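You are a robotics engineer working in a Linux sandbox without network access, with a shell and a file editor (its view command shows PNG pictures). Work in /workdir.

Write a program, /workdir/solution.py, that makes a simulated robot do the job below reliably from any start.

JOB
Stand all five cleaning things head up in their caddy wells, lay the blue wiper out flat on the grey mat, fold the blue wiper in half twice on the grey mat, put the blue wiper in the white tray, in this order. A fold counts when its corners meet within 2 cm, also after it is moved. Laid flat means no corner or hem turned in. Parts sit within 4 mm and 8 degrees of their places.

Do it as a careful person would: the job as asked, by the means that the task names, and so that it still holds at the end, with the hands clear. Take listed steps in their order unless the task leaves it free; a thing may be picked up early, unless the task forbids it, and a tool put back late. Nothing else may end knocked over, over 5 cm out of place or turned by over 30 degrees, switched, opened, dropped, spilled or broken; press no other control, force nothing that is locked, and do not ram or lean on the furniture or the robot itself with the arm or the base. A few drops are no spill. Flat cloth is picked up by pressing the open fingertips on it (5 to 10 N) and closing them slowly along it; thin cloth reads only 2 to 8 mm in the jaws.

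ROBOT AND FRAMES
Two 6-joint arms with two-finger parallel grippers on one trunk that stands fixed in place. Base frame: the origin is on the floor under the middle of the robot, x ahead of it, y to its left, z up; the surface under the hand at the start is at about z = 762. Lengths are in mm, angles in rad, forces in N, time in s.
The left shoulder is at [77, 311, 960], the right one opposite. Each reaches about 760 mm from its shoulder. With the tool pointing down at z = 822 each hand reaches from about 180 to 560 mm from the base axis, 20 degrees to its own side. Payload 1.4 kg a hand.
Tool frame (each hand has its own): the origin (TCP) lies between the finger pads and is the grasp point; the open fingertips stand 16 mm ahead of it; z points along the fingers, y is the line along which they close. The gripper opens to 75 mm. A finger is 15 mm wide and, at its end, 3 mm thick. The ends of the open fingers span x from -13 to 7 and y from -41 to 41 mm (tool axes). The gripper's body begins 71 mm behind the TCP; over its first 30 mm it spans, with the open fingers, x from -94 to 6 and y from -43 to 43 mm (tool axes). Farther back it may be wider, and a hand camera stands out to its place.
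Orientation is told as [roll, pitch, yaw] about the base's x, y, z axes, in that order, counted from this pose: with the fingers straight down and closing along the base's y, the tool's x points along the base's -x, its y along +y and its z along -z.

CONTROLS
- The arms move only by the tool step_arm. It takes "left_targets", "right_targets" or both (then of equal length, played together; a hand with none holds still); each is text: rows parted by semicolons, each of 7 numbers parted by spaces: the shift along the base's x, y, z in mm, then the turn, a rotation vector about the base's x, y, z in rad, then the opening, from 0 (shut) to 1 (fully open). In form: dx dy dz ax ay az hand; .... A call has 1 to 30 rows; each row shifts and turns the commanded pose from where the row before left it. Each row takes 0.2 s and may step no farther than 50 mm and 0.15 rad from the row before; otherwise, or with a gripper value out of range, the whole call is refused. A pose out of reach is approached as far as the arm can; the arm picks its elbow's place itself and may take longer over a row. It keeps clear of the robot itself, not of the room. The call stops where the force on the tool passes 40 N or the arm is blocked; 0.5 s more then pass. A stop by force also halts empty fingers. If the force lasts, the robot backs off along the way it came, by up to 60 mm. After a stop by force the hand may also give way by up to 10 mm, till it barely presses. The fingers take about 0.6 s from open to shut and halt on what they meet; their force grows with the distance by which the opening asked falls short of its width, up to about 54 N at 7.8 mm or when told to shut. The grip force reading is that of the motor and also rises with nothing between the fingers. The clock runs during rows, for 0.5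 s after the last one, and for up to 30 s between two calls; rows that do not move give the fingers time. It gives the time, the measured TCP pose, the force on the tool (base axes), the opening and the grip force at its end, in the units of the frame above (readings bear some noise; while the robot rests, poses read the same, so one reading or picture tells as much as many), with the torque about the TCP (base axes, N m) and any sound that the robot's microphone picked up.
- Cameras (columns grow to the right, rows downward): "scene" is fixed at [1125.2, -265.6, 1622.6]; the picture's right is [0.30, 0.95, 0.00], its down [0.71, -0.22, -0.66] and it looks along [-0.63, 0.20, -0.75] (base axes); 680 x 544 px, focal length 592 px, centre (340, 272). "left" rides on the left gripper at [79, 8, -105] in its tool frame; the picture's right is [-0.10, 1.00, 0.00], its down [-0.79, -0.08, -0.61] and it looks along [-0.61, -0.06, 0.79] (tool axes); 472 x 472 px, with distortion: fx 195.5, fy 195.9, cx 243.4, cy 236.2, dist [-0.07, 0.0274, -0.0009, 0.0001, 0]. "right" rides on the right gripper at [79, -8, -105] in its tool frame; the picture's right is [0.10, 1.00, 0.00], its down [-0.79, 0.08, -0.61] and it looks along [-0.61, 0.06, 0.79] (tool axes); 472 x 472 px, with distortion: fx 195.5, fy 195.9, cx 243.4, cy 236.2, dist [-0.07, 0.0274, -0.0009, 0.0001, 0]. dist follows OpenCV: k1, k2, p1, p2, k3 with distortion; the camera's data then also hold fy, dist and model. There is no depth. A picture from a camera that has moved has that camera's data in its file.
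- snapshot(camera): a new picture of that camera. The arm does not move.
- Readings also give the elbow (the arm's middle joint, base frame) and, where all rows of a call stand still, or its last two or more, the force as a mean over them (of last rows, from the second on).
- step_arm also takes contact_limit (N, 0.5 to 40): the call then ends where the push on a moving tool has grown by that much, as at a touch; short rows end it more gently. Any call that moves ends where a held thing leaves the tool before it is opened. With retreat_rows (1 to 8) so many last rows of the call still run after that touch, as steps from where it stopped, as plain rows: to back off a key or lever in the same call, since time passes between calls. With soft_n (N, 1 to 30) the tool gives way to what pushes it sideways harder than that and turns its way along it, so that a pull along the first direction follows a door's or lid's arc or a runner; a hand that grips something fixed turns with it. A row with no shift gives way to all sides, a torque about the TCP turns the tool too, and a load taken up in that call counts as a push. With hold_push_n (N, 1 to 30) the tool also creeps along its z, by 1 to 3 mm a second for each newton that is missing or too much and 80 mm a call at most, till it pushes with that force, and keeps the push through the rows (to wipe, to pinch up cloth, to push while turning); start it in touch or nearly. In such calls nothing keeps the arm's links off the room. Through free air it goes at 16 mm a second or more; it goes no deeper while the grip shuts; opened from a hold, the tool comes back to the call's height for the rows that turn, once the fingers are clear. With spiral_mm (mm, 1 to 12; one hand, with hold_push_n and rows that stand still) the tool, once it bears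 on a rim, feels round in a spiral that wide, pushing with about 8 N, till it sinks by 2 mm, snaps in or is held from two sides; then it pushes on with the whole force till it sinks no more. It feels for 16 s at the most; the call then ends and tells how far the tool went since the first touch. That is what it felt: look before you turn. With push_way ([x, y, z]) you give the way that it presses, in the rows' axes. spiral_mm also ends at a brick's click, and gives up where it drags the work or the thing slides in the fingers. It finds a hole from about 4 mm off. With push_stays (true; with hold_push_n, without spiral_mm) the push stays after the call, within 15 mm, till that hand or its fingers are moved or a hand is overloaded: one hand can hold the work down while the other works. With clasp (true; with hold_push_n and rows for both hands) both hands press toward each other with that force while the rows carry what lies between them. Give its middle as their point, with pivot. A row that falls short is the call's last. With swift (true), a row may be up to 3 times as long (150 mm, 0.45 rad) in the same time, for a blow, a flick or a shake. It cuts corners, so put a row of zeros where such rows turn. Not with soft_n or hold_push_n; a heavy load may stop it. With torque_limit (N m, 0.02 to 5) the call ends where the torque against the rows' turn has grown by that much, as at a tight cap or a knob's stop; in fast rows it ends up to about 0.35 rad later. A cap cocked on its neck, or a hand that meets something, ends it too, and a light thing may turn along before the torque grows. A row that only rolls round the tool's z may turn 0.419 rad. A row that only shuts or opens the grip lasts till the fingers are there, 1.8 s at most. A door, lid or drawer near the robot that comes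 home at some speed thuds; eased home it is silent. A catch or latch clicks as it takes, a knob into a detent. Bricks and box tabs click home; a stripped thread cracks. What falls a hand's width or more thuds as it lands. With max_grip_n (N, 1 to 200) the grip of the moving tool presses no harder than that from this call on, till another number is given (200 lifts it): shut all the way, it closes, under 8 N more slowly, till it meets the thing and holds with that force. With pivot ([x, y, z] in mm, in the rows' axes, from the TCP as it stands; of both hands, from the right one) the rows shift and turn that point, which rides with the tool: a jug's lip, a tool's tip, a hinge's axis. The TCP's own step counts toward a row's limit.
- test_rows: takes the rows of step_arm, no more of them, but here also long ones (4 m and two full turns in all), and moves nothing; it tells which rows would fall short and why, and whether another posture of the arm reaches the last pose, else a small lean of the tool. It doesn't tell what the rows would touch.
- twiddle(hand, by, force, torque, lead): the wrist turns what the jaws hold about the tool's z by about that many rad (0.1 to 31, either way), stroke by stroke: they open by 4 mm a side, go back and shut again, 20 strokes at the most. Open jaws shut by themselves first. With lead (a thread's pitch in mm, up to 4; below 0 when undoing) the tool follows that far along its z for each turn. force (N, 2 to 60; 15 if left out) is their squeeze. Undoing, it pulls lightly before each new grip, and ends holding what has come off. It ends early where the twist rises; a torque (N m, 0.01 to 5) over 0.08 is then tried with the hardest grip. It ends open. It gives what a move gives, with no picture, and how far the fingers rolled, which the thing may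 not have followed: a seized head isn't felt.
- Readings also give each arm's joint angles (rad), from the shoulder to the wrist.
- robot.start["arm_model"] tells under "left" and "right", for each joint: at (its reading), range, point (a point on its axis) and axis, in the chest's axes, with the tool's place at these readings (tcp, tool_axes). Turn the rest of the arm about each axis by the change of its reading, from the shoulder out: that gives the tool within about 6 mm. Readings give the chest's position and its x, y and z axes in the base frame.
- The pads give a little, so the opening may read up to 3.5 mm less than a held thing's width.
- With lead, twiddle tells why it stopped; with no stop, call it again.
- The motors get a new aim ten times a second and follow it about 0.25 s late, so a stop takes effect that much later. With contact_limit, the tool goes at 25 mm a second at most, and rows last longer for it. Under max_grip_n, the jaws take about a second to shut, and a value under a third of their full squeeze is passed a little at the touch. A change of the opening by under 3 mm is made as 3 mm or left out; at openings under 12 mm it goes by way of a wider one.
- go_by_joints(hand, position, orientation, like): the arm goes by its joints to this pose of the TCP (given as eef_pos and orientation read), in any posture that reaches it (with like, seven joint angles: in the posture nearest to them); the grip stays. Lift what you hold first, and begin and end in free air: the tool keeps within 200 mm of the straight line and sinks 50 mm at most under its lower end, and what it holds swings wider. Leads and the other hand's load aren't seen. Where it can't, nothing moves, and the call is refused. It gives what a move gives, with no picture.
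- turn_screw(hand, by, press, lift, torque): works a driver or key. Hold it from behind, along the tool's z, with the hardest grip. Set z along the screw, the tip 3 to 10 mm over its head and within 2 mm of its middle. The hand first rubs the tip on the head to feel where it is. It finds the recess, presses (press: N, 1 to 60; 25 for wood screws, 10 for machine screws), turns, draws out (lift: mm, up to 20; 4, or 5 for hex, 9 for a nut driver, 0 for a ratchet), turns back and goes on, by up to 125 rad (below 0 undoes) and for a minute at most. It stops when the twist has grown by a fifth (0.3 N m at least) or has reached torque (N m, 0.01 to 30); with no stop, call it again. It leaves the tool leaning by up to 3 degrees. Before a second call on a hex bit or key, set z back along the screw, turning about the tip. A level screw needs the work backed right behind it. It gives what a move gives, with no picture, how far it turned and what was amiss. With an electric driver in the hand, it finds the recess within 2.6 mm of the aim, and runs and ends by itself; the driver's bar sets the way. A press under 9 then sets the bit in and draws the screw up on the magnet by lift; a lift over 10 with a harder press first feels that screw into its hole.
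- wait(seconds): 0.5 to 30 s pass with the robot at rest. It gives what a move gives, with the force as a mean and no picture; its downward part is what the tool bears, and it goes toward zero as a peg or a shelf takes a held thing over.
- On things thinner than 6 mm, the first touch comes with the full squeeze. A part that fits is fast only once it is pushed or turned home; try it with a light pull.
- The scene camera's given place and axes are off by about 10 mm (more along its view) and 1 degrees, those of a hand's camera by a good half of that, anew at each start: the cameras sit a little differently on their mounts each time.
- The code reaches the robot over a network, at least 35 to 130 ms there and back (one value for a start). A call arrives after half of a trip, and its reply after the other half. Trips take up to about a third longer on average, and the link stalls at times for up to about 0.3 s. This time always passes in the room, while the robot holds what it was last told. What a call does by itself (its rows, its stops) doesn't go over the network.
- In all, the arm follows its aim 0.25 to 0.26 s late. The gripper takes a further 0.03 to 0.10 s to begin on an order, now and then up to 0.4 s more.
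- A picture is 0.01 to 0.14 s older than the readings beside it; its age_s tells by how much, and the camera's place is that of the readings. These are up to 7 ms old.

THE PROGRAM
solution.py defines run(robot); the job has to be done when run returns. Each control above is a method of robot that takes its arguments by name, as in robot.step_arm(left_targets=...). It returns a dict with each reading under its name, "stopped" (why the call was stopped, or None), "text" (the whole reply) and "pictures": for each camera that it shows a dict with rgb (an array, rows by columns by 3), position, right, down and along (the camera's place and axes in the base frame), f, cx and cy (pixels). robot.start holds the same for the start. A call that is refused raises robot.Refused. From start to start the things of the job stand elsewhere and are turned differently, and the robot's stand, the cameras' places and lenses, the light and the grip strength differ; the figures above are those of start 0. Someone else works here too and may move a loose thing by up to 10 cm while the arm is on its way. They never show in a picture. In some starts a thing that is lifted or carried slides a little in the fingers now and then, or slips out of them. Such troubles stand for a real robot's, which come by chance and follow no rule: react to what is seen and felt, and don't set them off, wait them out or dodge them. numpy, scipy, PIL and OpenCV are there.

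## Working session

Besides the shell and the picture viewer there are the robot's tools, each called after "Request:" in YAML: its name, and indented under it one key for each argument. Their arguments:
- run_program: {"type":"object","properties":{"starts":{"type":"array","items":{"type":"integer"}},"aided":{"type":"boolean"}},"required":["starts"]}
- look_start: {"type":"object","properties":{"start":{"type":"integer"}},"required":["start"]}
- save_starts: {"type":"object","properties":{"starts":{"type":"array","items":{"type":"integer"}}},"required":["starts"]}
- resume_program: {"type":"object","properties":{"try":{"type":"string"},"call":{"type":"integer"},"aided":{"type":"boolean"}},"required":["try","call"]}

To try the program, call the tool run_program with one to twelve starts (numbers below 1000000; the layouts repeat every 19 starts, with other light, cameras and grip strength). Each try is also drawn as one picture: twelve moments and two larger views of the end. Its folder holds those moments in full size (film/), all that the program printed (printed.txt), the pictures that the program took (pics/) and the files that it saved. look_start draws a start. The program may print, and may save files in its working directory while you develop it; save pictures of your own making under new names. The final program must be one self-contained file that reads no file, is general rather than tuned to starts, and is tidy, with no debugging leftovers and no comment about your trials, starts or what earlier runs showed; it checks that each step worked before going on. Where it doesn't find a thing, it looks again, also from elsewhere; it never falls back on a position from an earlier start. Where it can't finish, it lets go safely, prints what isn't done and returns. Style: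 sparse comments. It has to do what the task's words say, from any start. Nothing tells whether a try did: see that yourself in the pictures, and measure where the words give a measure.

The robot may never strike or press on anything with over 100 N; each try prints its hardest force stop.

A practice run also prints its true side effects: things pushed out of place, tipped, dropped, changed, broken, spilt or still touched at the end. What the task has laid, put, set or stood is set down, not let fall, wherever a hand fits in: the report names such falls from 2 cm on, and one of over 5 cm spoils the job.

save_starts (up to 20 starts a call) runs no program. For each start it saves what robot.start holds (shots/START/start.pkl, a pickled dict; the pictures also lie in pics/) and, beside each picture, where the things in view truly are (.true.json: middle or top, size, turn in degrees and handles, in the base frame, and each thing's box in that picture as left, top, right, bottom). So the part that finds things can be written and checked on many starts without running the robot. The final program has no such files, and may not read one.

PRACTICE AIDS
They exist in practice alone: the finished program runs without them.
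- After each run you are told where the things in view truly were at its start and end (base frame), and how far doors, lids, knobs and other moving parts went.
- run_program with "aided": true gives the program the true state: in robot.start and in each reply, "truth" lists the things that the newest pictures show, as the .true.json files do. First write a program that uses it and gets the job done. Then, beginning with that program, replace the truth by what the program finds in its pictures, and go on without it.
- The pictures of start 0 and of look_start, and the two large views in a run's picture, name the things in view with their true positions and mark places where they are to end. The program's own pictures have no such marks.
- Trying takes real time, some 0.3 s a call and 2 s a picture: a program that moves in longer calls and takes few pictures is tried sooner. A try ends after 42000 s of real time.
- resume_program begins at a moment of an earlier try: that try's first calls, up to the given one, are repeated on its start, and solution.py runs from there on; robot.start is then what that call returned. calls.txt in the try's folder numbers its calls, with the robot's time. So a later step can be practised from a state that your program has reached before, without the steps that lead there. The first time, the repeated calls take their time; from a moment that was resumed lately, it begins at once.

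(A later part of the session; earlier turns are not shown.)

Request:
run_program:
  starts: [320,321,322,323,324,325,326,327,328,329,330,331]
  aided: true

```text
start 320: the program ran to its end; ended at 318 s after 188 calls; force stops 0; side effects: none; picture: runs/150_start320/film.png
truly, at the start (base frame, mm): cleaning caddy middle [650.0, 263.0, 778.0], turned -40.0 degrees; alcohol dispenser middle [470.0, 150.0, 806.0], turned -97.0 degrees; swab tube middle [451.0, 335.0, 803.0], turned 86.0 degrees; flux pen middle [345.0, 228.0, 777.0], turned 0.0 degrees; board brush middle [386.0, 225.0, 776.0], turned 0.0 degrees; cleaning gel bottle middle [448.0, 217.0, 804.0], turned 139.0 degrees; blue wiper middle [395.0, -437.0, 780.0], its own corners [[340.0, -368.0, 761.0], [327.0, -489.0, 783.0], [388.0, -508.0, 766.0], [476.0, -383.0, 761.0]], 28% lying open; grey mat top [505.0, -100.0, 762.0], turned -90.0 degrees; wiper tray top [650.0, -425.0, 764.0], turned -90.0 degrees; white tray middle [650.0, -425.0, 772.0], turned -90.0 degrees
truly, at the end (base frame, mm): cleaning caddy middle [649.0, 264.0, 778.0], turned -40.0 degrees; alcohol dispenser middle [590.0, 313.0, 812.0], turned -62.0 degrees; swab tube middle [631.0, 279.0, 809.0], turned 93.0 degrees; flux pen middle [659.0, 255.0, 826.0], turned -29.0 degrees; board brush middle [685.0, 233.0, 830.0], turned 140.0 degrees; cleaning gel bottle middle [715.0, 208.0, 810.0], turned 97.0 degrees; blue wiper middle [395.0, -437.0, 780.0], its own corners [[340.0, -368.0, 761.0], [327.0, -489.0, 783.0], [388.0, -508.0, 766.0], [476.0, -383.0, 761.0]], 28% lying open; grey mat top [505.0, -100.0, 762.0], turned -90.0 degrees; wiper tray top [650.0, -425.0, 764.0], turned -90.0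 degrees; white plastic bag middle [731.0, 510.0, 788.0]; cloth pouch middle [836.0, 461.0, 780.0]
Not done: standing the cleaning things in their wells; laying the blue wiper out flat; the first fold; the second fold; putting the blue wiper in the tray.

start 321: the program ran to its end; ended at 309 s after 195 calls; force stops 0; side effects: none; picture: runs/150_start321/film.png
truly, at the start (base frame, mm): cleaning caddy middle [456.0, 339.0, 778.0], turned 88.0 degrees; alcohol dispenser middle [394.0, 190.0, 806.0], turned -91.0 degrees; swab tube middle [284.0, 405.0, 803.0], turned 19.0 degrees; flux pen middle [245.0, 265.0, 777.0], turned 1.0 degrees; board brush middle [286.0, 276.0, 776.0], turned 0.0 degrees; cleaning gel bottle middle [368.0, 381.0, 804.0], turned -36.0 degrees; blue wiper middle [293.0, -407.0, 778.0], its own corners [[226.0, -347.0, 761.0], [225.0, -482.0, 761.0], [288.0, -470.0, 781.0], [393.0, -310.0, 761.0]], 30% lying open; grey mat top [405.0, -50.0, 762.0], turned -90.0 degrees; wiper tray top [588.0, -368.0, 764.0], turned -82.0 degrees; white plastic bag middle [631.0, 561.0, 788.0]; white tray middle [588.0, -368.0, 772.0], turned -82.0 degrees
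truly, at the end (base frame, mm): cleaning caddy middle [456.0, 339.0, 778.0], turned 88.0 degrees; alcohol dispenser middle [452.0, 263.0, 812.0], turned 161.0 degrees; swab tube middle [455.0, 316.0, 809.0], turned 77.0 degrees; flux pen middle [456.0, 353.0, 826.0], turned -51.0 degrees; board brush middle [457.0, 387.0, 830.0], turned 88.0 degrees; cleaning gel bottle middle [458.0, 425.0, 810.0], turned 126.0 degrees; blue wiper middle [293.0, -407.0, 778.0], its own corners [[226.0, -347.0, 761.0], [225.0, -482.0, 761.0], [288.0, -470.0, 781.0], [393.0, -310.0, 761.0]], 30% lying open; grey mat top [405.0, -50.0, 762.0], turned -90.0 degrees; wiper tray top [588.0, -368.0, 764.0], turned -82.0 degrees; white plastic bag middle [631.0, 561.0, 788.0]; cloth pouch middle [736.0, 511.0, 780.0]; white tray middle [588.0, -368.0, 772.0], turned -82.0 degrees; red-handled pick middle [839.0, 528.0, 765.0], turned 90.0 degrees
Not done: standing the cleaning things in their wells; laying the blue wiper out flat; the first fold; the second fold; putting the blue wiper in the tray.

start 322: the program ran to its end; ended at 420 s after 245 calls; force stops 0; side effects: none; picture: runs/150_start322/film.png
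truly, at the start (base frame, mm): cleaning caddy middle [602.0, 142.0, 778.0], turned 5.0 degrees; alcohol dispenser middle [447.0, 157.0, 806.0], turned -103.0 degrees; swab tube middle [250.0, 204.0, 803.0], turned 105.0 degrees; flux pen middle [294.0, 232.0, 777.0], turned 0.0 degrees; board brush middle [336.0, 226.0, 776.0], turned 0.0 degrees; cleaning gel bottle middle [555.0, 218.0, 804.0], turned -17.0 degrees; blue wiper middle [324.0, -412.0, 777.0], its own corners [[278.0, -359.0, 761.0], [263.0, -479.0, 793.0], [315.0, -481.0, 766.0], [412.0, -351.0, 761.0]], 29% lying open; grey mat top [455.0, -100.0, 762.0], turned -90.0 degrees; wiper tray top [618.0, -421.0, 764.0], turned -95.0 degrees; white tray middle [618.0, -421.0, 772.0], turned -95.0 degrees; white plastic bag middle [681.0, 511.0, 788.0]
truly, at the end (base frame, mm): cleaning caddy middle [602.0, 142.0, 778.0], turned 5.0 degrees; alcohol dispenser middle [525.0, 135.0, 812.0], turned -51.0 degrees; swab tube middle [579.0, 140.0, 809.0], turned 157.0 degrees; flux pen middle [615.0, 144.0, 826.0], turned -55.0 degrees; board brush middle [402.0, -114.0, 768.0], turned -2.0 degrees; cleaning gel bottle middle [688.0, 150.0, 810.0], turned 19.0 degrees; blue wiper middle [324.0, -412.0, 777.0], its own corners [[278.0, -359.0, 761.0], [263.0, -479.0, 793.0], [315.0, -481.0, 766.0], [412.0, -351.0, 761.0]], 29% lying open; grey mat top [455.0, -100.0, 762.0], turned -90.0 degrees; wiper tray top [618.0, -421.0, 764.0], turned -95.0 degrees; white tray middle [618.0, -421.0, 772.0], turned -95.0 degrees
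Stopped: not in the caddy: board brush.
Not done: standing the cleaning things in their wells; laying the blue wiper out flat; the first fold; the second fold; putting the blue wiper in the tray.

start 323: the program ran to its end; ended at 366 s after 220 calls; force stops 0; side effects: none; picture: runs/150_start323/film.png
truly, at the start (base frame, mm): cleaning caddy middle [390.0, 441.0, 778.0], turned -166.0 degrees; alcohol dispenser middle [415.0, 206.0, 806.0], turned 11.0 degrees; swab tube middle [405.0, 326.0, 803.0], turned 45.0 degrees; flux pen middle [266.0, 281.0, 767.0], turned 1.0 degrees; board brush middle [335.0, 279.0, 776.0], turned 3.0 degrees; cleaning gel bottle middle [536.0, 252.0, 804.0], turned 68.0 degrees; blue wiper middle [356.0, -339.0, 783.0], its own corners [[290.0, -286.0, 769.0], [348.0, -405.0, 761.0], [368.0, -409.0, 761.0], [383.0, -223.0, 763.0]], 27% lying open; grey mat top [455.0, -50.0, 762.0], turned -90.0 degrees; wiper tray top [600.0, -375.0, 764.0], turned -90.0 degrees; white tray middle [600.0, -375.0, 772.0], turned -90.0 degrees
truly, at the end (base frame, mm): cleaning caddy middle [390.0, 441.0, 778.0], turned -166.0 degrees; alcohol dispenser middle [463.0, 458.0, 812.0], turned -33.0 degrees; swab tube middle [412.0, 446.0, 809.0], turned 76.0 degrees; flux pen middle [376.0, 437.0, 826.0], turned 101.0 degrees; board brush middle [343.0, 429.0, 830.0], turned -165.0 degrees; cleaning gel bottle middle [306.0, 421.0, 810.0], turned -171.0 degrees; blue wiper middle [356.0, -339.0, 783.0], its own corners [[290.0, -286.0, 769.0], [348.0, -405.0, 761.0], [368.0, -409.0, 761.0], [383.0, -223.0, 763.0]], 27% lying open; grey mat top [455.0, -50.0, 762.0], turned -90.0 degrees; wiper tray top [600.0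, -375.0, 764.0], turned -90.0 degrees; white plastic bag middle [681.0, 561.0, 788.0]; cloth pouch middle [786.0, 511.0, 780.0]; white tray middle [600.0, -375.0, 772.0], turned -90.0 degrees
Not done: standing the cleaning things in their wells; laying the blue wiper out flat; the first fold; the second fold; putting the blue wiper in the tray.

start 324: the program ran to its end; ended at 551 s after 319 calls; force stops 0; side effects: none; picture: runs/150_start324/film.png
truly, at the start (base frame, mm): cleaning caddy middle [528.0, 207.0, 779.0], turned 106.0 degrees; alcohol dispenser middle [410.0, 150.0, 806.0], turned -85.0 degrees; swab tube middle [412.0, 240.0, 803.0], turned -127.0 degrees; flux pen middle [236.0, 288.0, 767.0], turned 164.0 degrees; board brush middle [334.0, 226.0, 776.0], turned 0.0 degrees; cleaning gel bottle middle [347.0, 129.0, 804.0], turned -113.0 degrees; blue wiper middle [314.0, -441.0, 784.0], its own corners [[269.0, -379.0, 762.0], [291.0, -492.0, 772.0], [319.0, -508.0, 761.0], [362.0, -343.0, 761.0]], 23% lying open; grey mat top [455.0, -100.0, 762.0], turned -90.0 degrees; wiper tray top [635.0, -425.0, 764.0], turned -83.0 degrees; white tray middle [635.0, -425.0, 772.0], turned -83.0 degrees
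truly, at the end (base frame, mm): cleaning caddy middle [528.0, 207.0, 779.0], turned 105.0 degrees; alcohol dispenser middle [547.0, 135.0, 814.0], turned -114.0 degrees; swab tube middle [534.0, 184.0, 810.0], turned 84.0 degrees; flux pen middle [525.0, 221.0, 827.0], turned 139.0 degrees; board brush middle [515.0, 254.0, 831.0], turned 105.0 degrees; cleaning gel bottle middle [505.0, 290.0, 810.0], turned 173.0 degrees; blue wiper middle [314.0, -441.0, 784.0], its own corners [[269.0, -379.0, 762.0], [291.0, -492.0, 772.0], [319.0, -508.0, 761.0], [362.0, -343.0, 761.0]], 23% lying open; grey mat top [455.0, -100.0, 762.0], turned -90.0 degrees; wiper tray top [635.0, -425.0, 764.0], turned -83.0 degrees; white plastic bag middle [681.0, 511.0, 788.0]; cloth pouch middle [786.0, 461.0, 780.0]
Setback: the left arm was stopped on its way.
Setback: the flux pen doesn't go into its well.
Not done: standing the cleaning things in their wells; laying the blue wiper out flat; the first fold; the second fold; putting the blue wiper in the tray.

start 325: the program ran to its end; ended at 804 s after 557 calls; force stops 0; side effects: none; picture: runs/150_start325/film.png
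truly, at the start (base frame, mm): cleaning caddy middle [510.0, 219.0, 779.0], turned 111.0 degrees; alcohol dispenser middle [398.0, 198.0, 806.0], turned 71.0 degrees; swab tube middle [389.0, 267.0, 803.0], turned -8.0 degrees; flux pen middle [243.0, 273.0, 777.0], turned -3.0 degrees; board brush middle [286.0, 276.0, 776.0], turned 0.0 degrees; cleaning gel bottle middle [275.0, 395.0, 804.0], turned 142.0 degrees; blue wiper middle [301.0, -392.0, 778.0], its own corners [[234.0, -342.0, 761.0], [266.0, -470.0, 788.0], [317.0, -462.0, 772.0], [351.0, -276.0, 761.0]], 30% lying open; grey mat top [405.0, -50.0, 762.0], turned -90.0 degrees; wiper tray top [571.0, -380.0, 764.0], turned -95.0 degrees; white tray middle [571.0, -380.0, 772.0], turned -95.0 degrees; white plastic bag middle [631.0, 561.0, 788.0]
truly, at the end (base frame, mm): cleaning caddy middle [510.0, 219.0, 779.0], turned 111.0 degrees; alcohol dispenser middle [536.0, 149.0, 814.0], turned 76.0 degrees; swab tube middle [519.0, 198.0, 810.0], turned 27.0 degrees; flux pen middle [505.0, 234.0, 827.0], turned 78.0 degrees; board brush middle [314.0, 288.0, 770.0], turned -92.0 degrees; cleaning gel bottle middle [480.0, 301.0, 810.0], turned -127.0 degrees; blue wiper middle [301.0, -392.0, 778.0], its own corners [[234.0, -342.0, 761.0], [266.0, -470.0, 788.0], [317.0, -462.0, 772.0], [351.0, -276.0, 761.0]], 30% lying open; grey mat top [405.0, -50.0, 762.0], turned -90.0 degrees; wiper tray top [571.0, -380.0, 764.0], turned -95.0 degrees; white tray middle [571.0, -380.0, 772.0], turned -95.0 degrees
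Setback: the board brush has slipped out of the fingers.
Setback: the fingers missed the board brush.
Setback: the board brush isn't where it was seen.
Setback: the fingers missed the board brush.
Setback: the fingers missed the board brush.
Setback: the fingers missed the board brush.
Setback: the fingers missed the board brush.
Setback: the fingers missed the board brush.
Setback: the board brush isn't where it was seen.
Setback: the fingers missed the board brush.
Setback: the fingers missed the board brush.
Setback: the fingers missed the board brush.
Setback: the fingers missed the board brush.
Setback: the fingers missed the board brush.
Setback: the fingers missed the board brush.
Setback: the fingers missed the board brush.
Setback: the fingers missed the board brush.
Setback: the fingers missed the board brush.
Stopped: not in the caddy: board brush.
Not done: standing the cleaning things in their wells; laying the blue wiper out flat; the first fold; the second fold; putting the blue wiper in the tray.

start 326: the program ran to its end; ended at 333 s after 199 calls; force stops 0; side effects: none; picture: runs/150_start326/film.png
truly, at the start (base frame, mm): cleaning caddy middle [514.0, 508.0, 778.0], turned 103.0 degrees; alcohol dispenser middle [524.0, 282.0, 806.0], turned -141.0 degrees; swab tube middle [414.0, 513.0, 803.0], turned -1.0 degrees; flux pen middle [347.0, 408.0, 767.0], turned 15.0 degrees; board brush middle [293.0, 379.0, 776.0], turned 3.0 degrees; cleaning gel bottle middle [409.0, 344.0, 804.0], turned 85.0 degrees; blue wiper middle [289.0, -260.0, 779.0], its own corners [[230.0, -208.0, 761.0], [260.0, -343.0, 761.0], [331.0, -325.0, 774.0], [337.0, -153.0, 761.0]], 27% lying open; grey mat top [405.0, 50.0, 762.0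], turned -90.0 degrees; wiper tray top [628.0, -277.0, 764.0], turned -88.0 degrees
truly, at the end (base frame, mm): cleaning caddy middle [513.0, 508.0, 778.0], turned 104.0 degrees; alcohol dispenser middle [530.0, 434.0, 812.0], turned 40.0 degrees; swab tube middle [519.0, 485.0, 809.0], turned -16.0 degrees; flux pen middle [510.0, 521.0, 826.0], turned 92.0 degrees; board brush middle [501.0, 554.0, 830.0], turned 104.0 degrees; cleaning gel bottle middle [491.0, 592.0, 810.0], turned 53.0 degrees; blue wiper middle [289.0, -260.0, 779.0], its own corners [[230.0, -208.0, 761.0], [260.0, -343.0, 761.0], [331.0, -325.0, 774.0], [337.0, -153.0, 761.0]], 27% lying open; grey mat top [405.0, 50.0, 762.0], turned -90.0 degrees; wiper tray top [628.0, -277.0, 764.0], turned -88.0 degrees; white plastic bag middle [631.0, 660.0, 788.0]; cloth pouch middle [736.0, 611.0, 780.0]; bench wiper middle [849.0, 201.0, 763.0], its own corners [[1036.0, 56.0, 763.0], [993.0, 377.0, 765.0], [673.0, 340.0, 763.0], [715.0, 20.0, 764.0]], 100% lying open
Not done: standing the cleaning things in their wells; laying the blue wiper out flat; the first fold; the second fold; putting the blue wiper in the tray.

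start 327: the program ran to its end; ended at 345 s after 195 calls; force stops 0; side effects: none; picture: runs/150_start327/film.png
truly, at the start (base frame, mm): cleaning caddy middle [582.0, 373.0, 778.0], turned -88.0 degrees; alcohol dispenser middle [486.0, 301.0, 806.0], turned -71.0 degrees; swab tube middle [471.0, 513.0, 803.0], turned -132.0 degrees; flux pen middle [312.0, 366.0, 767.0], turned -5.0 degrees; board brush middle [386.0, 375.0, 776.0], turned 0.0 degrees; cleaning gel bottle middle [721.0, 378.0, 804.0], turned -149.0 degrees; blue wiper middle [402.0, -250.0, 780.0], its own corners [[353.0, -205.0, 762.0], [352.0, -314.0, 782.0], [437.0, -320.0, 772.0], [475.0, -178.0, 761.0]], 25% lying open; grey mat top [505.0, 50.0, 762.0], turned -90.0 degrees; wiper tray top [668.0, -267.0, 764.0], turned -86.0 degrees
truly, at the end (base frame, mm): cleaning caddy middle [578.0, 373.0, 778.0], turned -87.0 degrees; alcohol dispenser middle [573.0, 448.0, 812.0], turned -11.0 degrees; swab tube middle [577.0, 398.0, 809.0], turned -160.0 degrees; flux pen middle [579.0, 360.0, 826.0], turned 74.0 degrees; board brush middle [581.0, 325.0, 830.0], turned 93.0 degrees; cleaning gel bottle middle [583.0, 287.0, 810.0], turned -117.0 degrees; blue wiper middle [402.0, -250.0, 780.0], its own corners [[353.0, -205.0, 762.0], [352.0, -314.0, 782.0], [437.0, -320.0, 772.0], [475.0, -178.0, 761.0]], 25% lying open; grey mat top [505.0, 50.0, 762.0], turned -90.0 degrees; wiper tray top [668.0, -267.0, 764.0], turned -86.0 degrees; white plastic bag middle [731.0, 660.0, 788.0]
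Not done: standing the cleaning things in their wells; laying the blue wiper out flat; the first fold; the second fold; putting the blue wiper in the tray.

start 328: the program ran to its end; ended at 921 s after 538 calls; force stops 0; side effects: none; picture: runs/150_start328/film.png
truly, at the start (base frame, mm): cleaning caddy middle [617.0, 362.0, 778.0], turned 118.0 degrees; alcohol dispenser middle [532.0, 199.0, 808.0], turned 84.0 degrees; swab tube middle [348.0, 454.0, 803.0], turned -98.0 degrees; flux pen middle [434.0, 408.0, 767.0], turned 12.0 degrees; board brush middle [386.0, 325.0, 776.0], turned 0.0 degrees; cleaning gel bottle middle [488.0, 324.0, 804.0], turned 19.0 degrees; blue wiper middle [406.0, -305.0, 781.0], its own corners [[349.0, -243.0, 763.0], [373.0, -376.0, 776.0], [420.0, -378.0, 782.0], [451.0, -212.0, 761.0]], 26% lying open; grey mat top [505.0, 0.0, 762.0], turned -90.0 degrees; wiper tray top [650.0, -325.0, 764.0], turned -90.0 degrees
truly, at the end (base frame, mm): cleaning caddy middle [616.0, 362.0, 778.0], turned 117.0 degrees; alcohol dispenser middle [651.0, 294.0, 812.0], turned -3.0 degrees; swab tube middle [627.0, 340.0, 809.0], turned -36.0 degrees; flux pen middle [608.0, 374.0, 826.0], turned -39.0 degrees; board brush middle [593.0, 404.0, 830.0], turned 117.0 degrees; cleaning gel bottle middle [576.0, 437.0, 810.0], turned 40.0 degrees; blue wiper middle [406.0, -305.0, 781.0], its own corners [[349.0, -243.0, 763.0], [373.0, -376.0, 776.0], [420.0, -378.0, 782.0], [451.0, -212.0, 761.0]], 26% lying open; grey mat top [505.0, 0.0, 762.0], turned -90.0 degrees; wiper tray top [650.0, -325.0, 764.0], turned -90.0 degrees; white plastic bag middle [731.0, 610.0, 788.0]; cloth pouch middle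 [836.0, 561.0, 780.0]
Setback: the left arm was stopped on its way.
Setback: the flux pen doesn't go into its well.
Setback: the board brush doesn't go into its well.
Setback: the board brush isn't where it was seen.
Not done: standing the cleaning things in their wells; laying the blue wiper out flat; the first fold; the second fold; putting the blue wiper in the tray.

start 329: the program ran to its end; ended at 353 s after 219 calls; force stops 0; side effects: none; picture: runs/150_start329/film.png
truly, at the start (base frame, mm): cleaning caddy middle [584.0, 328.0, 778.0], turned 80.0 degrees; alcohol dispenser middle [381.0, 247.0, 806.0], turned -101.0 degrees; swab tube middle [445.0, 327.0, 803.0], turned 68.0 degrees; flux pen middle [197.0, 372.0, 768.0], turned -179.0 degrees; board brush middle [283.0, 325.0, 776.0], turned -1.0 degrees; cleaning gel bottle middle [290.0, 440.0, 804.0], turned 176.0 degrees; blue wiper middle [300.0, -296.0, 782.0], its own corners [[245.0, -243.0, 761.0], [271.0, -364.0, 768.0], [301.0, -360.0, 782.0], [360.0, -226.0, 760.0]], 27% lying open; grey mat top [405.0, 0.0, 762.0], turned -90.0 degrees; wiper tray top [564.0, -329.0, 764.0], turned -85.0 degrees; white tray middle [564.0, -329.0, 772.0], turned -85.0 degrees
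truly, at the end (base frame, mm): cleaning caddy middle [578.0, 330.0, 778.0], turned 83.0 degrees; alcohol dispenser middle [568.0, 254.0, 812.0], turned 88.0 degrees; swab tube middle [575.0, 307.0, 809.0], turned 46.0 degrees; flux pen middle [580.0, 343.0, 826.0], turned -79.0 degrees; board brush middle [584.0, 377.0, 830.0], turned 83.0 degrees; cleaning gel bottle middle [589.0, 414.0, 810.0], turned -116.0 degrees; blue wiper middle [300.0, -296.0, 782.0], its own corners [[245.0, -243.0, 761.0], [271.0, -364.0, 768.0], [301.0, -360.0, 782.0], [360.0, -226.0, 760.0]], 27% lying open; grey mat top [405.0, 0.0, 762.0], turned -90.0 degrees; wiper tray top [564.0, -329.0, 764.0], turned -85.0 degrees; white plastic bag middle [631.0, 611.0, 788.0]; cloth pouch middle [736.0, 561.0, 780.0]; white tray middle [564.0, -329.0, 772.0], turned -85.0 degrees
Not done: standing the cleaning things in their wells; laying the blue wiper out flat; the first fold; the second fold; putting the blue wiper in the tray.

start 330: the program ran to its end; ended at 344 s after 205 calls; force stops 0; side effects: none; picture: runs/150_start330/film.png
truly, at the start (base frame, mm): cleaning caddy middle [527.0, 471.0, 778.0], turned -147.0 degrees; alcohol dispenser middle [405.0, 338.0, 806.0], turned -57.0 degrees; swab tube middle [371.0, 465.0, 803.0], turned -90.0 degrees; flux pen middle [244.0, 432.0, 777.0], turned 0.0 degrees; board brush middle [288.0, 425.0, 776.0], turned -3.0 degrees; cleaning gel bottle middle [229.0, 342.0, 804.0], turned -93.0 degrees; blue wiper middle [313.0, -239.0, 779.0], its own corners [[264.0, -199.0, 761.0], [279.0, -318.0, 770.0], [318.0, -296.0, 789.0], [380.0, -165.0, 761.0]], 27% lying open; grey mat top [405.0, 100.0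, 762.0], turned -90.0 degrees; wiper tray top [618.0, -209.0, 764.0], turned -77.0 degrees; white tray middle [618.0, -209.0, 772.0], turned -77.0 degrees
truly, at the end (base frame, mm): cleaning caddy middle [526.0, 471.0, 778.0], turned -147.0 degrees; alcohol dispenser middle [588.0, 512.0, 812.0], turned -99.0 degrees; swab tube middle [545.0, 484.0, 809.0], turned 4.0 degrees; flux pen middle [515.0, 463.0, 826.0], turned 1.0 degrees; board brush middle [485.0, 444.0, 830.0], turned 33.0 degrees; cleaning gel bottle middle [453.0, 423.0, 810.0], turned -90.0 degrees; blue wiper middle [313.0, -239.0, 779.0], its own corners [[264.0, -199.0, 761.0], [279.0, -318.0, 770.0], [318.0, -296.0, 789.0], [380.0, -165.0, 761.0]], 27% lying open; grey mat top [405.0, 100.0, 762.0], turned -90.0 degrees; wiper tray top [618.0, -209.0, 764.0], turned -77.0 degrees; bench wiper middle [849.0, 251.0, 763.0], its own corners [[1036.0, 106.0, 763.0], [993.0, 427.0, 765.0], [673.0, 391.0, 763.0], [715.0, 70.0, 764.0]], 100% lying open; white plastic bag middle [631.0, 711.0, 788.0]; cloth pouch middle [736.0, 661.0, 780.0]
Setback: the left hand was stopped.
Not done: standing the cleaning things in their wells; laying the blue wiper out flat; the first fold; the second fold; putting the blue wiper in the tray.

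start 331: the program ran to its end; ended at 356 s after 219 calls; force stops 0; side effects: none; picture: runs/150_start331/film.png
truly, at the start (base frame, mm): cleaning caddy middle [611.0, 398.0, 778.0], turned -58.0 degrees; alcohol dispenser middle [416.0, 303.0, 806.0], turned -81.0 degrees; swab tube middle [417.0, 563.0, 803.0], turned -175.0 degrees; flux pen middle [265.0, 374.0, 767.0], turned 3.0 degrees; board brush middle [339.0, 380.0, 776.0], turned 4.0 degrees; cleaning gel bottle middle [345.0, 492.0, 804.0], turned 33.0 degrees; blue wiper middle [346.0, -326.0, 778.0], its own corners [[289.0, -260.0, 761.0], [323.0, -385.0, 763.0], [345.0, -394.0, 788.0], [391.0, -211.0, 761.0]], 28% lying open; grey mat top [455.0, 50.0, 762.0], turned -90.0 degrees; wiper tray top [631.0, -288.0, 764.0], turned -89.0 degrees
truly, at the end (base frame, mm): cleaning caddy middle [610.0, 398.0, 778.0], turned -58.0 degrees; alcohol dispenser middle [569.0, 462.0, 812.0], turned -124.0 degrees; swab tube middle [598.0, 418.0, 809.0], turned 158.0 degrees; flux pen middle [618.0, 385.0, 826.0], turned -31.0 degrees; board brush middle [636.0, 357.0, 830.0], turned 122.0 degrees; cleaning gel bottle middle [655.0, 325.0, 810.0], turned 83.0 degrees; blue wiper middle [346.0, -326.0, 778.0], its own corners [[289.0, -260.0, 761.0], [323.0, -385.0, 763.0], [345.0, -394.0, 788.0], [391.0, -211.0, 761.0]], 28% lying open; grey mat top [455.0, 50.0, 762.0], turned -90.0 degrees; wiper tray top [631.0, -288.0, 764.0], turned -89.0 degrees; white plastic bag middle [681.0, 660.0, 788.0]; cloth pouch middle [786.0, 611.0, 780.0]
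Not done: standing the cleaning things in their wells; laying the blue wiper out flat; the first fold; the second fold; putting the blue wiper in the tray.
```

```bash
cd /workdir && python3 lt.py 150 | cut -c1-200 | grep -v "^.*missed" | head -70; cat p.sh
```

```text
320(L16): |63 bot rim[2,1,7] |86 bru |110 pen |133 tub |156 dis rim[2,0,4] t317 LEFT [] seats ok
321(L17): |63 pen |86 tub |109 dis |132 bot |155 bru x t309 LEFT [] seats ok
322(L18): |60 bot W3 |84 bru>1 b1.2 c5.7 stood[1,1,0] |116 tub |139 dis |162 pen>-0 b1.2 c4.4 stood[0,0,0] |194 pen b1.1 c4.2 |217 bru b0.7 cinf |226 bru b0.7 cinf |235 bru b0.7 cinf t417 LEFT ['board
323(L0): |63 pen>0 stood[0,0,0] |95 bot |118 pen |141 tub |164 dis |187 bru t366 LEFT [] seats ok
324(L1): (#60 locate tub s0.50 f122 u0.88[-1,6,-2]) |60 dis rim[2,0,4] |83 tub (#85 confirm tub s0.86 f72 u0.76[-1,8,-1]) (#87 confirm tub s0.80 f142 u0.81[-1,8,0]) cad[-5,-8,3] |106 pen #117 stop: th
325(L2): |63 bot |86 bru #96 stop: the held thing left the tool; the commanded pose is now the #98 !the board brush has slipped out of the fingers |112 pen |135 tub |158 dis |181 bru #190 !the fingers
326(L3): |63 bot |86 bru |109 pen x W17 home16 |143 tub W4 |167 dis t333 LEFT [] seats ok
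327(L4): |63 dis |86 bot |109 tub |132 pen |155 bru x t344 LEFT [] seats ok
328(L5): |63 dis #74 stop: the held thing left the tool; the commanded pose is now the #74 !the left arm was stopped on its way l reach 0.65 8/9 j2 beam 233 room 37 caddy apart 496 |89 tub rim[1,0,4] 
329(L6): |63 bot rim[3,1,4] |86 bru |109 pen>0 b1.4 c15.5 at[0,0,5] stood[0,0,0] |141 pen at[-1,1,4] |164 tub |187 dis t353 LEFT [] seats ok
330(L7): |63 dis |86 tub rim[2,1,3] |109 bot #115 stop: the arm would meet the robot's body; short by 5.0 mm and 0. #115 !the left hand was stopped |127 bot |150 pen |173 bru t344 LEFT [] seats ok
331(L8): |63 bot |86 pen>0 stood[0,0,0] |118 bru |141 pen at[0,0,4] |164 tub rim[2,2,5] |187 dis t356 LEFT [] seats ok
p () 
{ 
    awk -v a=$2 -v b=$3 '{n=$2; gsub(/[^0-9]/,"",n); if (n+0>=a && n+0<=b) print}' runs/${R:-139}_start$1/dbg.txt | grep -v "register\|SURVEY" | cut -c1-${4:-190}
}
```

```bash
cd /workdir && source p.sh; export R=150; p 322 84 118 150| grep -v "locate [^b]"; p 322 205 236 150 | grep brush; echo; p 324 106 200 170 | grep -v "locate" | head -60
```

```text
[144 #84] MOVE board brush False cost 5.7 lean 1.2 h56 up 1
[158 #86] confirm bru s0.64 f47 u0.80 [-1.1  0.6 -0.3] tilt 90/90 0.80 49/75
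[160 #88] confirm bru s0.55 f102 u0.86 [-2.4  1.8 -0.9] tilt 90/90 0.84 69/110
[164 #92] at [-1.8  0.6 -0. ] [0.1 0.6 0.4]
[166 #93] gap -0.8999999999999986
[172 #96] sight0 bru s0.92 f64 u0.00 [-5.3 -0.5  2.2] tilt 0/1 [ 0.2 -0.4  0.7] due 69
[173 #98] sight0 bru s0.92 f64 u0.00 [-4.9  0.6  1.6] tilt 0/1 [ 0.2 -0.   0.7] due 69
[180 #104] stood [0.9 0.8 0.5]
[180 #104] home [ 2.  -2.4  2.7] [-1.   1.4  3.8]
[195 #116] caddy cad s0.93 f518 u1.00 [ 0.2 -0.5 -0.8] tilt 0/0 [ 2.9  0.7 -0.7]
[195 #116] search board brush False 0.96 0.91 137 [408. -60. 767.] -0.0008455583211227764
[195 #116] locate bru s0.96 f137 u0.91 [-0.9 -0.4 -1. ] tilt 90/90 
[195 #116] locate bot s0.64 f79 u0.72 [-0.5  0.2  0.3] tilt 0/0 
[195 #116] MOVE swab tube True cost 0.4 lean 0.6 h44 up 1
[208 #118] confirm tub s0.87 f98 u0.89 [-1.4 -2.8 -0.2] tilt 1/0 0.89 98/112
[374 #217] MOVE board brush True cost inf lean 0.7 h48 up 1
[388 #226] MOVE board brush True cost inf lean 0.7 h48 up 1
[402 #235] MOVE board brush True cost inf lean 0.7 h48 up 1

[184 #106] MOVE flux pen True cost 3.1 lean 1.1 h49 up 1
[196 #108] confirm pen s0.88 f56 u0.80 [-2.   2.1 -1.7] tilt 90/90 0.80 57/64
[197 #110] confirm pen s0.85 f137 u0.90 [-2.5 -0.2  0.7] tilt 90/90 0.90 87/97
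[202 #114] at [-0.9 -0.8 -0.4] [1.7 1.  1.1]
[204 #115] gap -1.1999999999999993
[210 #117] stopped stopped in row 19 (left hand): the held thing left the tool; the commanded pose is now the measured one []
[210 #117] TROUBLE the left arm was stopped on its way l reach 0.18 3/24 j3 beam 93 room 14 swab tube apart 412
[217 #124] NOTE anchor left [-1.3  1.3 -0.6] [-0.6 -0.1 -0.4  0.   0.  -0.3] None
[225 #132] caddy cad s0.79 f370 u1.00 [ 0.1  6.3 -1.2] tilt 1/1 [ 1.7  5.3 -2.6]
[225 #132] search flux pen False 0.86 0.82 104 [389. 224. 768.] -0.0017901012335901558
[225 #132] MOVE gel bottle True cost 0.0 lean 0.2 h37 up 1
[239 #134] confirm bot s0.70 f44 u0.75 [-0.8  1.2  0.8] tilt 0/0 0.75 44/63
[240 #136] confirm bot s0.72 f96 u0.82 [-0.2  1.5  1.4] tilt 0/0 0.78 56/71
[246 #140] at [-0.1 -0.  -0.6] [-0.1  1.1  0.3]
[247 #141] gap -0.8000000000000007
[252 #144] sight0 bot s0.93 f46 u0.00 [-3.8  3.6  4.1] tilt 1/1 [-0.1 -0.4  0.2] due 49
[252 #144] caddy cad s0.91 f159 u1.00 [-1.2  3.9  0.6] tilt 1/1 [-1.3 -2.5  1.8]
[253 #146] sight0 bot s0.86 f44 u0.00 [-3.   2.7  2.2] tilt 1/1 [ 0.2 -0.1  0. ] due 51
[253 #146] caddy cad s0.90 f146 u1.00 [-1.4  3.  -0.4] tilt 1/1 [-0.2 -0.8 -1.1]
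[260 #150] rim [1.5 0.1 0.6] way [-1.   0.3  0. ] 0.0 ease 8.0 angle 0.24
[264 #151] in [ -1.7   1.3 -13. ] [-0.8  0.   0. ]
[266 #152] home [-0.8  1.2  1.3] [-4.  -0.1  2.8]
[270 #155] MOVE flux pen True cost 1.0 lean 1.1 h76 up 1
[274 #157] confirm pen s0.96 f66 u0.90 [0.1 1.3 0.9] tilt 90/90 0.90 66/68
[276 #159] confirm pen s0.91 f156 u0.95 [-0.7  1.6  3.5] tilt 89/90 0.90 90/103
[280 #163] at [ 0.5  1.2 -0.4] [-1.   0.5  0.2]
[282 #164] gap -1.1999999999999993
[288 #167] sight0 pen s0.91 f71 u0.00 [-5.1  9.5  4.6] tilt 1/1 [-2.   0.2  1.1] due 77
[288 #167] caddy cad s0.85 f91 u1.00 [0.2 6.  2.8] tilt 1/1 [1.7 3.  3.3]
[289 #169] sight0 pen s0.92 f71 u0.00 [-4.1  9.5  4.5] tilt 1/2 [-0.2 -0.1  0.3] due 77
[289 #169] caddy cad s0.87 f99 u1.00 [0.1 6.6 2.7] tilt 1/1 [-0.   0.7 -0.2]
[297 #173] rim [-0.  -0.8  0.9] way [-1.   0.2  0. ] -0.7 ease 7.3 angle 0.29
[302 #174] in [2.3 0.2 2.3] [-1.7 -0.3  2.9]
[302 #174] home [ 2.3  0.2 32.3] [-1.7 -0.3  2.9]
[304 #177] sight0 pen s0.92 f69 u0.00 [-2.3  4.3  3.7] tilt 1/0 [-0.   0.7  0.3] due 75
[304 #177] caddy cad s0.84 f95 u1.00 [-0.7  4.3  2.4] tilt 1/1 [-0.8 -2.3 -0.3]
[312 #181] rim [-0.7 -0.4 -0.8] way [-1.   0.2  0. ] -0.7 ease 7.8 angle 0.29
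[317 #182] in [0.5 0.9 0.9] [-1.  -0.3  2.6]
[317 #182] home [-0.9  2.1 30.9] [-1.  -0.3  2.6]
[320 #185] sight0 pen s0.92 f68 u0.00 [-3.5  4.7  4.3] tilt 2/3 [-1.3  0.4  0.8] due 74
[320 #185] caddy cad s0.81 f94 u1.00 [-0.2  3.9  2.7] tilt 1/1 [ 0.5 -0.4  0.3]
[328 #189] rim [-0.9  0.3 -1.2] way [0.9 0.5 0. ] 1.0 ease 8.0 angle 0.29
[332 #190] in [ 2.9 -2.7  1.7] [0.9 0.4 5.4]
[332 #190] home [ 3.2 -5.2 31.7] [0.9 0.4 5.4]
[335 #193] sight0 pen s0.93 f70 u0.00 [-2.6  5.   4.3] tilt 1/3 [ 0.8 -2.1 -0.4] due 75
[335 #193] caddy cad s0.87 f103 u1.00 [0.4 4.8 2.9] tilt 1/1 [0.7 0.9 0.2]
[343 #197] rim [0.2 0.  0. ] way [-1.   0.2  0. ] -0.7 ease 7.3 angle 0.29
[348 #198] in [-0.4 -1.1  0.7] [-2.3  0.3  2.8]
[348 #198] home [ 1.5  1.3 30.7] [-2.3  0.3  2.8]
```

```bash
cd /workdir && source p.sh; export R=150; p 324 200 320 130 | grep -v "locate\|confirm\| rim \|\] in \| at \| gap" | head -42; echo; p 328 70 540 130 | grep -v "locate\|confirm\| rim \|\] in \| at \| gap" | awk 'NR>12' | head -100
```

```text
[350 #201] sight0 pen s0.89 f66 u0.00 [-3.   4.6  4.7] tilt 2/2 [-1.2  1.8  1.3] due 74
[350 #201] caddy cad s0.83 f94 u1.00 [-0.2  3.9  3.1] tilt 1/1 [-0.6 -0.9  0.2]
[363 #206] home [-4.4  1.3 30.2] [-3.3  0.2  3.7]
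[366 #209] sight0 pen s0.88 f63 u0.00 [-3.9  4.5  5.9] tilt 2/5 [-2.5  0.5  1.7] due 72
[366 #209] caddy cad s0.90 f104 u1.00 [-1.2  4.   2.7] tilt 1/1 [ 0.   0.1 -0.5]
[378 #214] home [ 5.4 -5.7 32.4] [0.1 1.2 5.9]
[381 #217] sight0 pen s0.86 f62 u0.00 [-0.9  4.1  3.4] tilt 1/3 [ 1.  -2.1 -1.9] due 72
[381 #217] caddy cad s0.84 f100 u1.00 [-0.6  6.1  2.5] tilt 1/1 [ 0.6  2.1 -0.1]
[396 #222] home [-1.4  4.1 30.6] [-1.3 -0.8  3.1]
[398 #225] sight0 pen s0.94 f66 u0.00 [-2.   1.9  4.2] tilt 2/5 [-1.7  2.   1.7] due 70
[398 #225] caddy cad s0.82 f97 u1.00 [-1.1  3.8  2.9] tilt 1/1 [-0.5 -2.4  0.3]
[410 #230] home [-1.5 -3.5 30.8] [-0.8  0.   2.6]
[413 #233] sight0 pen s0.90 f62 u0.00 [-1.3  4.6  5.6] tilt 2/7 [-1.9  0.4  1.1] due 69
[413 #233] caddy cad s0.81 f97 u1.00 [-0.4  5.8  2.9] tilt 1/1 [0.7 2.1 0. ]
[425 #238] home [ 4.7 -1.1 31.5] [0.9 0.5 4.7]
[427 #239] TROUBLE the flux pen doesn't go into its well l reach 0.50 1/2 j4 beam 248 room -18 caddy apart 499
[435 #244] sight0 pen s0.95 f66 u0.00 [ 0.4  1.3 -2.4] tilt 91/85 [ 0.8 -2.  -0.2] due 70
[436 #246] sight0 pen s0.95 f67 u0.00 [ 0.2  0.9 -1.8] tilt 90/85 [-0.1 -0.1  0.4] due 70
[442 #252] stood [ 0.2  0.3 -0.2]
[442 #252] home [ 1.  -1.  -1.1] [-0.6  0.4  0.3]
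[458 #264] caddy cad s0.81 f351 u1.00 [-0.2  5.5 -0.8] tilt 1/1 [ 0.2 -0.4 -3.7]
[458 #264] MOVE board brush True cost 2.4 lean 1.1 h48 up 1
[479 #276] sight0 bru s0.79 f45 u0.00 [-3.1  5.1  3.4] tilt 1/2 [-1.2  0.2  0.2] due 58
[479 #276] caddy cad s0.93 f210 u1.00 [-1.2  7.1  2.6] tilt 0/1 [-1.3  1.7  3.4]
[480 #278] sight0 bru s0.69 f40 u0.00 [-3.   4.6  3.4] tilt 0/3 [-0.1 -0.   0.3] due 58
[480 #278] caddy cad s0.97 f217 u1.00 [-1.4  6.1  2.8] tilt 0/1 [-0.3 -1.   0.2]
[494 #284] home [ 2.   1.9 -0.2] [-5.6  1.   5.5]
[498 #287] MOVE flux pen True cost 3.1 lean 1.2 h66 up 1
[519 #299] sight0 pen s0.94 f63 u0.00 [-3.6  4.8  3.1] tilt 1/1 [-0.3  0.5  0.7] due 67
[519 #299] caddy cad s0.90 f130 u1.00 [-1.   7.   3.5] tilt 0/1 [0.4 0.9 0.7]
[520 #301] sight0 pen s0.93 f64 u0.00 [-2.4  5.7  3.1] tilt 1/1 [-0.  -0.   0.7] due 68
[520 #301] caddy cad s0.92 f201 u1.00 [-0.6  7.9  3.4] tilt 1/1 [ 0.4  0.9 -0.1]
[535 #307] home [-1.1 -1.2 -0.4] [-1.6 -0.4  3.6]
[551 #319] caddy cad s0.74 f280 u1.00 [-1.2  6.1 -0.2] tilt 1/1 [-0.5 -1.9 -3.5]
[551 #319] LEFT []
[551 #319] SEATS dis [2, 0, 7] t1 tub [0, 0, 6] t1 pen [0, -1, 6] t0 bru [1, 0, 6] t1 bot [0, 1, 5] t1
[551 #319] NOTE END 5

[185 #114] MOVE gel bottle True cost 0.3 lean 0.5 h37 up 1
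[212 #128] NOTE slid [ -1.  -0. -14.] [ -0.  -0. -14.]
[212 #128] sight0 bot s0.88 f135 u0.00 [-11.6   4.    2.5] tilt 2/1 [ 7.2 -0.1 12.2] due 154
[212 #128] caddy cad s0.96 f240 u1.00 [-8.2  4.5  1.1] tilt 1/0 [-6.5  2.1  2.5]
[215 #130] sight0 bot s0.87 f70 u0.00 [-6.8  0.4 -0.4] tilt 1/1 [-0.  -0.1  0.1] due 80
[215 #130] caddy cad s0.98 f218 u1.00 [-5.3  0.5 -1.3] tilt 1/0 [ 2.8 -4.  -2.4]
[216 #132] sight0 bot s0.84 f65 u0.00 [-8.8  1.1 -2.3] tilt 1/1 [-0.2  0.   0. ] due 78
[216 #132] caddy cad s0.98 f238 u1.00 [-6.4  1.4 -2.2] tilt 1/0 [-1.1  0.9 -0.9]
[229 #137] home [-1.1 -1.3 30.3] [-6.8 -1.6  3.2]
[231 #140] sight0 bot s0.89 f71 u0.00 [-7.7  1.6 -0.1] tilt 2/3 [ 1.8  0.  -1.2] due 79
[231 #140] caddy cad s0.98 f230 u1.00 [-5.3  0.7 -1.3] tilt 1/0 [1.1 0.3 0.9]
[243 #145] home [-2.   2.9 30.2] [-3.4 -0.3  1.3]
[246 #148] sight0 bot s0.84 f67 u0.00 [-6.1  1.3 -1. ] tilt 0/1 [ 0.1  0.  -0.1] due 80
[246 #148] caddy cad s0.97 f238 u1.00 [-4.   0.4 -1.9] tilt 1/0 [ 1.2 -0.3 -0.6]
[259 #154] home [-1.7  0.8  0.3] [-3.4 -0.6  2.1]
[263 #157] MOVE flux pen True cost 1.9 lean 1.1 h49 up 1
[286 #169] sight0 pen s0.89 f49 u0.00 [0.6 1.6 0.4] tilt 0/1 [-0.  -0.1  0.2] due 56
[286 #169] caddy cad s0.94 f156 u1.00 [3.9 2.8 0.5] tilt 1/0 [8.1 1.6 2.4]
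[288 #171] sight0 pen s0.90 f50 u0.00 [0.5 1.8 0.2] tilt 1/1 [-0.  -0.   0.3] due 56
[288 #171] caddy cad s0.93 f174 u1.00 [3.4 3.1 0.1] tilt 1/0 [-0.4  0.3 -0.4]
[300 #176] home [ 4.5 -0.9 30.5] [-0.4 -0.7  2.5]
[303 #179] sight0 pen s0.89 f49 u0.00 [0.6 0.8 1.3] tilt 1/1 [-0.1 -0.   0.2] due 55
[303 #179] caddy cad s0.94 f183 u1.00 [4.3 1.7 1. ] tilt 2/0 [ 0.9 -1.3  0.8]
[316 #184] home [ 2.1  2.6 29.9] [-0.2 -0.2  1.8]
[319 #187] sight0 pen s0.89 f49 u0.00 [1.  2.6 1.2] tilt 1/1 [-0.  -0.   0.2] due 55
[319 #187] caddy cad s0.90 f174 u1.00 [4.2 3.4 1. ] tilt 2/0 [-0.1  1.7  0.1]
[332 #192] home [ 1.5 -0.1 29.5] [ 0.5 -1.   1.3]
[335 #195] sight0 pen s0.91 f53 u0.00 [1.2 1.7 0.8] tilt 1/0 [-0.  -0.   0.2] due 58
[335 #195] caddy cad s0.91 f186 u1.00 [4.2 3.  0.9] tilt 2/0 [ 0.1 -0.4 -0.1]
[348 #200] home [ 5.9  1.1 29.5] [-3.4 -0.6  5.3]
[350 #203] sight0 pen s0.89 f52 u0.00 [1.6 0.2 0.5] tilt 2/1 [-0.   0.   0.2] due 58
[350 #203] caddy cad s0.91 f175 u1.00 [4.4 0.8 0.8] tilt 2/0 [ 0.2 -2.2 -0.2]
[363 #208] home [-0.1  2.2 29.4] [-3.1 -1.5  2.8]
[366 #211] sight0 pen s0.92 f53 u0.00 [ 0.6  2.  -0. ] tilt 1/1 [-0.   0.   0.2] due 58
[366 #211] caddy cad s0.93 f185 u1.00 [4.1 3.1 0.4] tilt 2/0 [-0.3  2.2 -0.4]
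[378 #216] home [ 1.7 -3.9 29.4] [-2.6  0.6  6.7]
[381 #219] sight0 pen s0.91 f53 u0.00 [ 1.1  0.7 -0.2] tilt 1/1 [ 0.  -0.1  0.2] due 58
[381 #219] caddy cad s0.94 f189 u1.00 [4.6 2.3 0.2] tilt 2/0 [ 0.4 -0.7 -0.2]
[394 #224] home [ 2.5  3.1 29.9] [-0.8  0.3  4.3]
[397 #227] sight0 pen s0.93 f54 u0.00 [ 1.8 -0.9  1.1] tilt 1/1 [-0.1 -0.   0.2] due 58
[397 #227] caddy cad s0.86 f175 u1.00 [4.4 0.8 1.1] tilt 2/0 [-0.1 -1.5  0.9]
[410 #232] home [ 1.9 -1.4 29.6] [-1.1 -0.3  2.1]
[412 #235] sight0 pen s0.93 f54 u0.00 [1.2 2.4 0. ] tilt 1/1 [-0.   0.   0.2] due 58
[412 #235] caddy cad s0.92 f178 u1.00 [3.6 3.6 0.7] tilt 2/0 [ 0.2  2.8 -0.4]
[425 #240] home [ 6.8  2.  29.7] [1.6 1.  1.6]
[427 #241] TROUBLE the flux pen doesn't go into its well l reach 0.95 0/2 j4 beam 251 room -18 caddy apart 496
[435 #246] sight0 pen s0.92 f54 u0.00 [-6.6  1.2 -3. ] tilt 90/91 [-0.1  0.2  0.1] due 58
[436 #248] sight0 pen s0.92 f54 u0.00 [-6.2 -0.6 -3.2] tilt 90/91 [-0.   0.1  0.1] due 58
[443 #254] stood [-0.1 -0.4 -0.6]
[443 #254] home [ 0.7 -0.1 -2.6] [-2.1  0.7  0.5]
[459 #266] caddy cad s0.92 f422 u1.00 [ 0.1  0.8 -0.7] tilt 1/0 [-3.9 -2.9 -1.4]
[459 #266] MOVE flux pen True cost 1.5 lean 1.2 h76 up 1
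[482 #278] sight0 pen s0.90 f75 u0.00 [-1.1  2.1 -2.6] tilt 0/2 [-2.5 -0.8  2.7] due 83
[482 #278] caddy cad s0.96 f86 u1.00 [ 0.8  2.5 -1.9] tilt 1/0 [ 0.8  1.7 -1.2]
[484 #280] sight0 pen s0.94 f78 u0.00 [-0.3 -0.1 -1.6] tilt 0/1 [-0.1  0.2  0.3] due 83
[484 #280] caddy cad s0.91 f93 u1.00 [ 1.2  1.6 -1.2] tilt 1/0 [ 0.5 -0.9  0.7]
[499 #286] home [-2.  -0.1 -1.8] [-2.5 -1.2  3.7]
[503 #289] MOVE board brush True cost 3.0 lean 1.1 h86 up 1
[527 #301] sight0 bru s0.90 f91 u0.00 [0.7 3.1 1.4] tilt 1/1 [ 0.1  1.3 -0.7] due 101
[527 #301] caddy cad s0.90 f94 u1.00 [3.3 5.1 0.5] tilt 1/0 [2.  3.5 1.8]
[528 #303] sight0 bru s0.90 f91 u0.00 [0.5 3.3 2. ] tilt 1/0 [ 0.   0.1 -0.1] due 101
[528 #303] caddy cad s0.96 f168 u1.00 [2.8 4.9 1. ] tilt 1/0 [-0.3 -0.1  0.5]
[540 #308] home [ 4.8  0.  31.3] [-0.5  1.1  3.3]
[542 #311] sight0 bru s0.92 f93 u0.00 [1.4 0.1 2.1] tilt 1/1 [ 0.3 -0.5 -1.1] due 101
[542 #311] caddy cad s0.93 f178 u1.00 [3.1 2.1 1.3] tilt 1/0 [ 0.2 -2.8  0.2]
[555 #316] home [ 2.1  1.3 31.2] [-3.5  0.   3.4]
[557 #319] sight0 bru s0.93 f94 u0.00 [0.1 2.9 1.7] tilt 0/1 [ 0.2 -0.3 -0.5] due 101
[557 #319] caddy cad s0.88 f175 u1.00 [2.8 4.9 0.9] tilt 1/0 [-0.3  2.7 -0.3]
[570 #324] home [ 5.6 -0.3 31.3] [-0.5 -0.1  2.9]
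[572 #327] sight0 bru s0.86 f87 u0.00 [0.6 3.4 1.7] tilt 2/1 [ 0.  -0.1  0.7] due 101
[572 #327] caddy cad s0.95 f160 u1.00 [2.8 4.6 1.6] tilt 1/0 [ 0.1 -0.3  0.6]
[584 #332] home [ 6.7  1.8 30.1] [-3.3  0.1  4.5]
[587 #335] sight0 bru s0.89 f90 u0.00 [0.8 3.1 2.2] tilt 1/0 [ 0.  -0.1 -0.3] due 101
[587 #335] caddy cad s0.94 f162 u1.00 [2.9 4.3 1.7] tilt 2/0 [ 0.1 -0.3  0.1]
[599 #340] home [ 0.3  0.6 30.7] [-2.  -0.2  3.1]
[602 #343] sight0 bru s0.89 f90 u0.00 [0.3 2.1 2.1] tilt 1/0 [ 0.1 -0.1 -0. ] due 101
[602 #343] caddy cad s0.95 f186 u1.00 [3.2 4.2 1.6] tilt 1/0 [ 0.3 -0.1 -0.1]
[614 #348] home [ 6.5 -2.3 30.5] [-2.1 -0.7  4.4]
[616 #351] sight0 bru s0.89 f90 u0.00 [0.1 3.1 2.5] tilt 1/1 [ 0.1 -0.2 -0.2] due 101
[616 #351] caddy cad s0.92 f185 u1.00 [3.1 4.9 1.7] tilt 1/0 [-0.2  0.7  0.1]
[628 #356] home [ 5.2  2.4 30.6] [-0.4 -1.1  1.9]
[631 #359] sight0 bru s0.90 f91 u0.00 [0.9 1.3 2.5] tilt 1/0 [ 0.  -0.  -0.1] due 101
[631 #359] caddy cad s0.96 f180 u1.00 [2.9 3.2 1.8] tilt 1/0 [-0.1 -1.7  0.1]
[644 #364] home [-0.1 -1.2 30.6] [ 2.7 -0.2  2.6]
[646 #367] sight0 bru s0.92 f93 u0.00 [1.  2.5 1.4] tilt 0/1 [ 0.7 -0.5 -1.6] due 102
[646 #367] caddy cad s0.95 f178 u1.00 [3.2 3.3 1.3] tilt 1/0 [ 0.3  1.2 -0.5]
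[658 #372] home [12.3 -0.2 31. ] [-0.7 -1.6  2.5]
[660 #373] TROUBLE the board brush doesn't go into its well l reach 1.06 1/2 j4 beam 248 room -25 caddy apart 496
[671 #379] sight0 bru s0.97 f99 u0.00 [-0.1  0.8 -3.2] tilt 90/90 [ 0. -0.  1.] due 102
[672 #381] sight0 bru s0.97 f99 u0.00 [ 0.5  0.9 -3.7] tilt 90/90 [-0.  -0.   0.1] due 101
[678 #387] stood [ 0.2  0.3 -0.1]
[678 #387] home [-0.8  0.2 -0.4] [-1.1  0.6  1.9]
[693 #399] caddy cad s0.87 f377 u1.00 [ 0.   1.2 -0.9] tilt 1/0 [-3.4 -3.3 -2.1]
[693 #399] MOVE board brush True cost 2.4 lean 1.1 h76 up 1
[703 #403] TROUBLE the board brush isn't where it was seen l reach 0.14 23/24 j5 beam 146 room 116 alcohol dispenser apart 285
[714 #414] caddy cad s0.87 f378 u1.00 [ 0.2  0.9 -0.6] tilt 0/0 [ 0.1 -0.4  0.3]
[714 #414] search board brush False 0.95 0.95 166 [530.  38. 767.] 0.0020752737620363896
[714 #414] MOVE alcohol dispenser False cost 6.2 lean -1.1 h44 up 0
[733 #426] sight0 dis s0.78 f55 u0.00 [ 0.9 -7.3 -5.9] tilt 90/89 [-4.  -0.2  1.9] due 71
[738 #430] NOTE slid [-0. -9. -3.] [0. 0. 0.]
```

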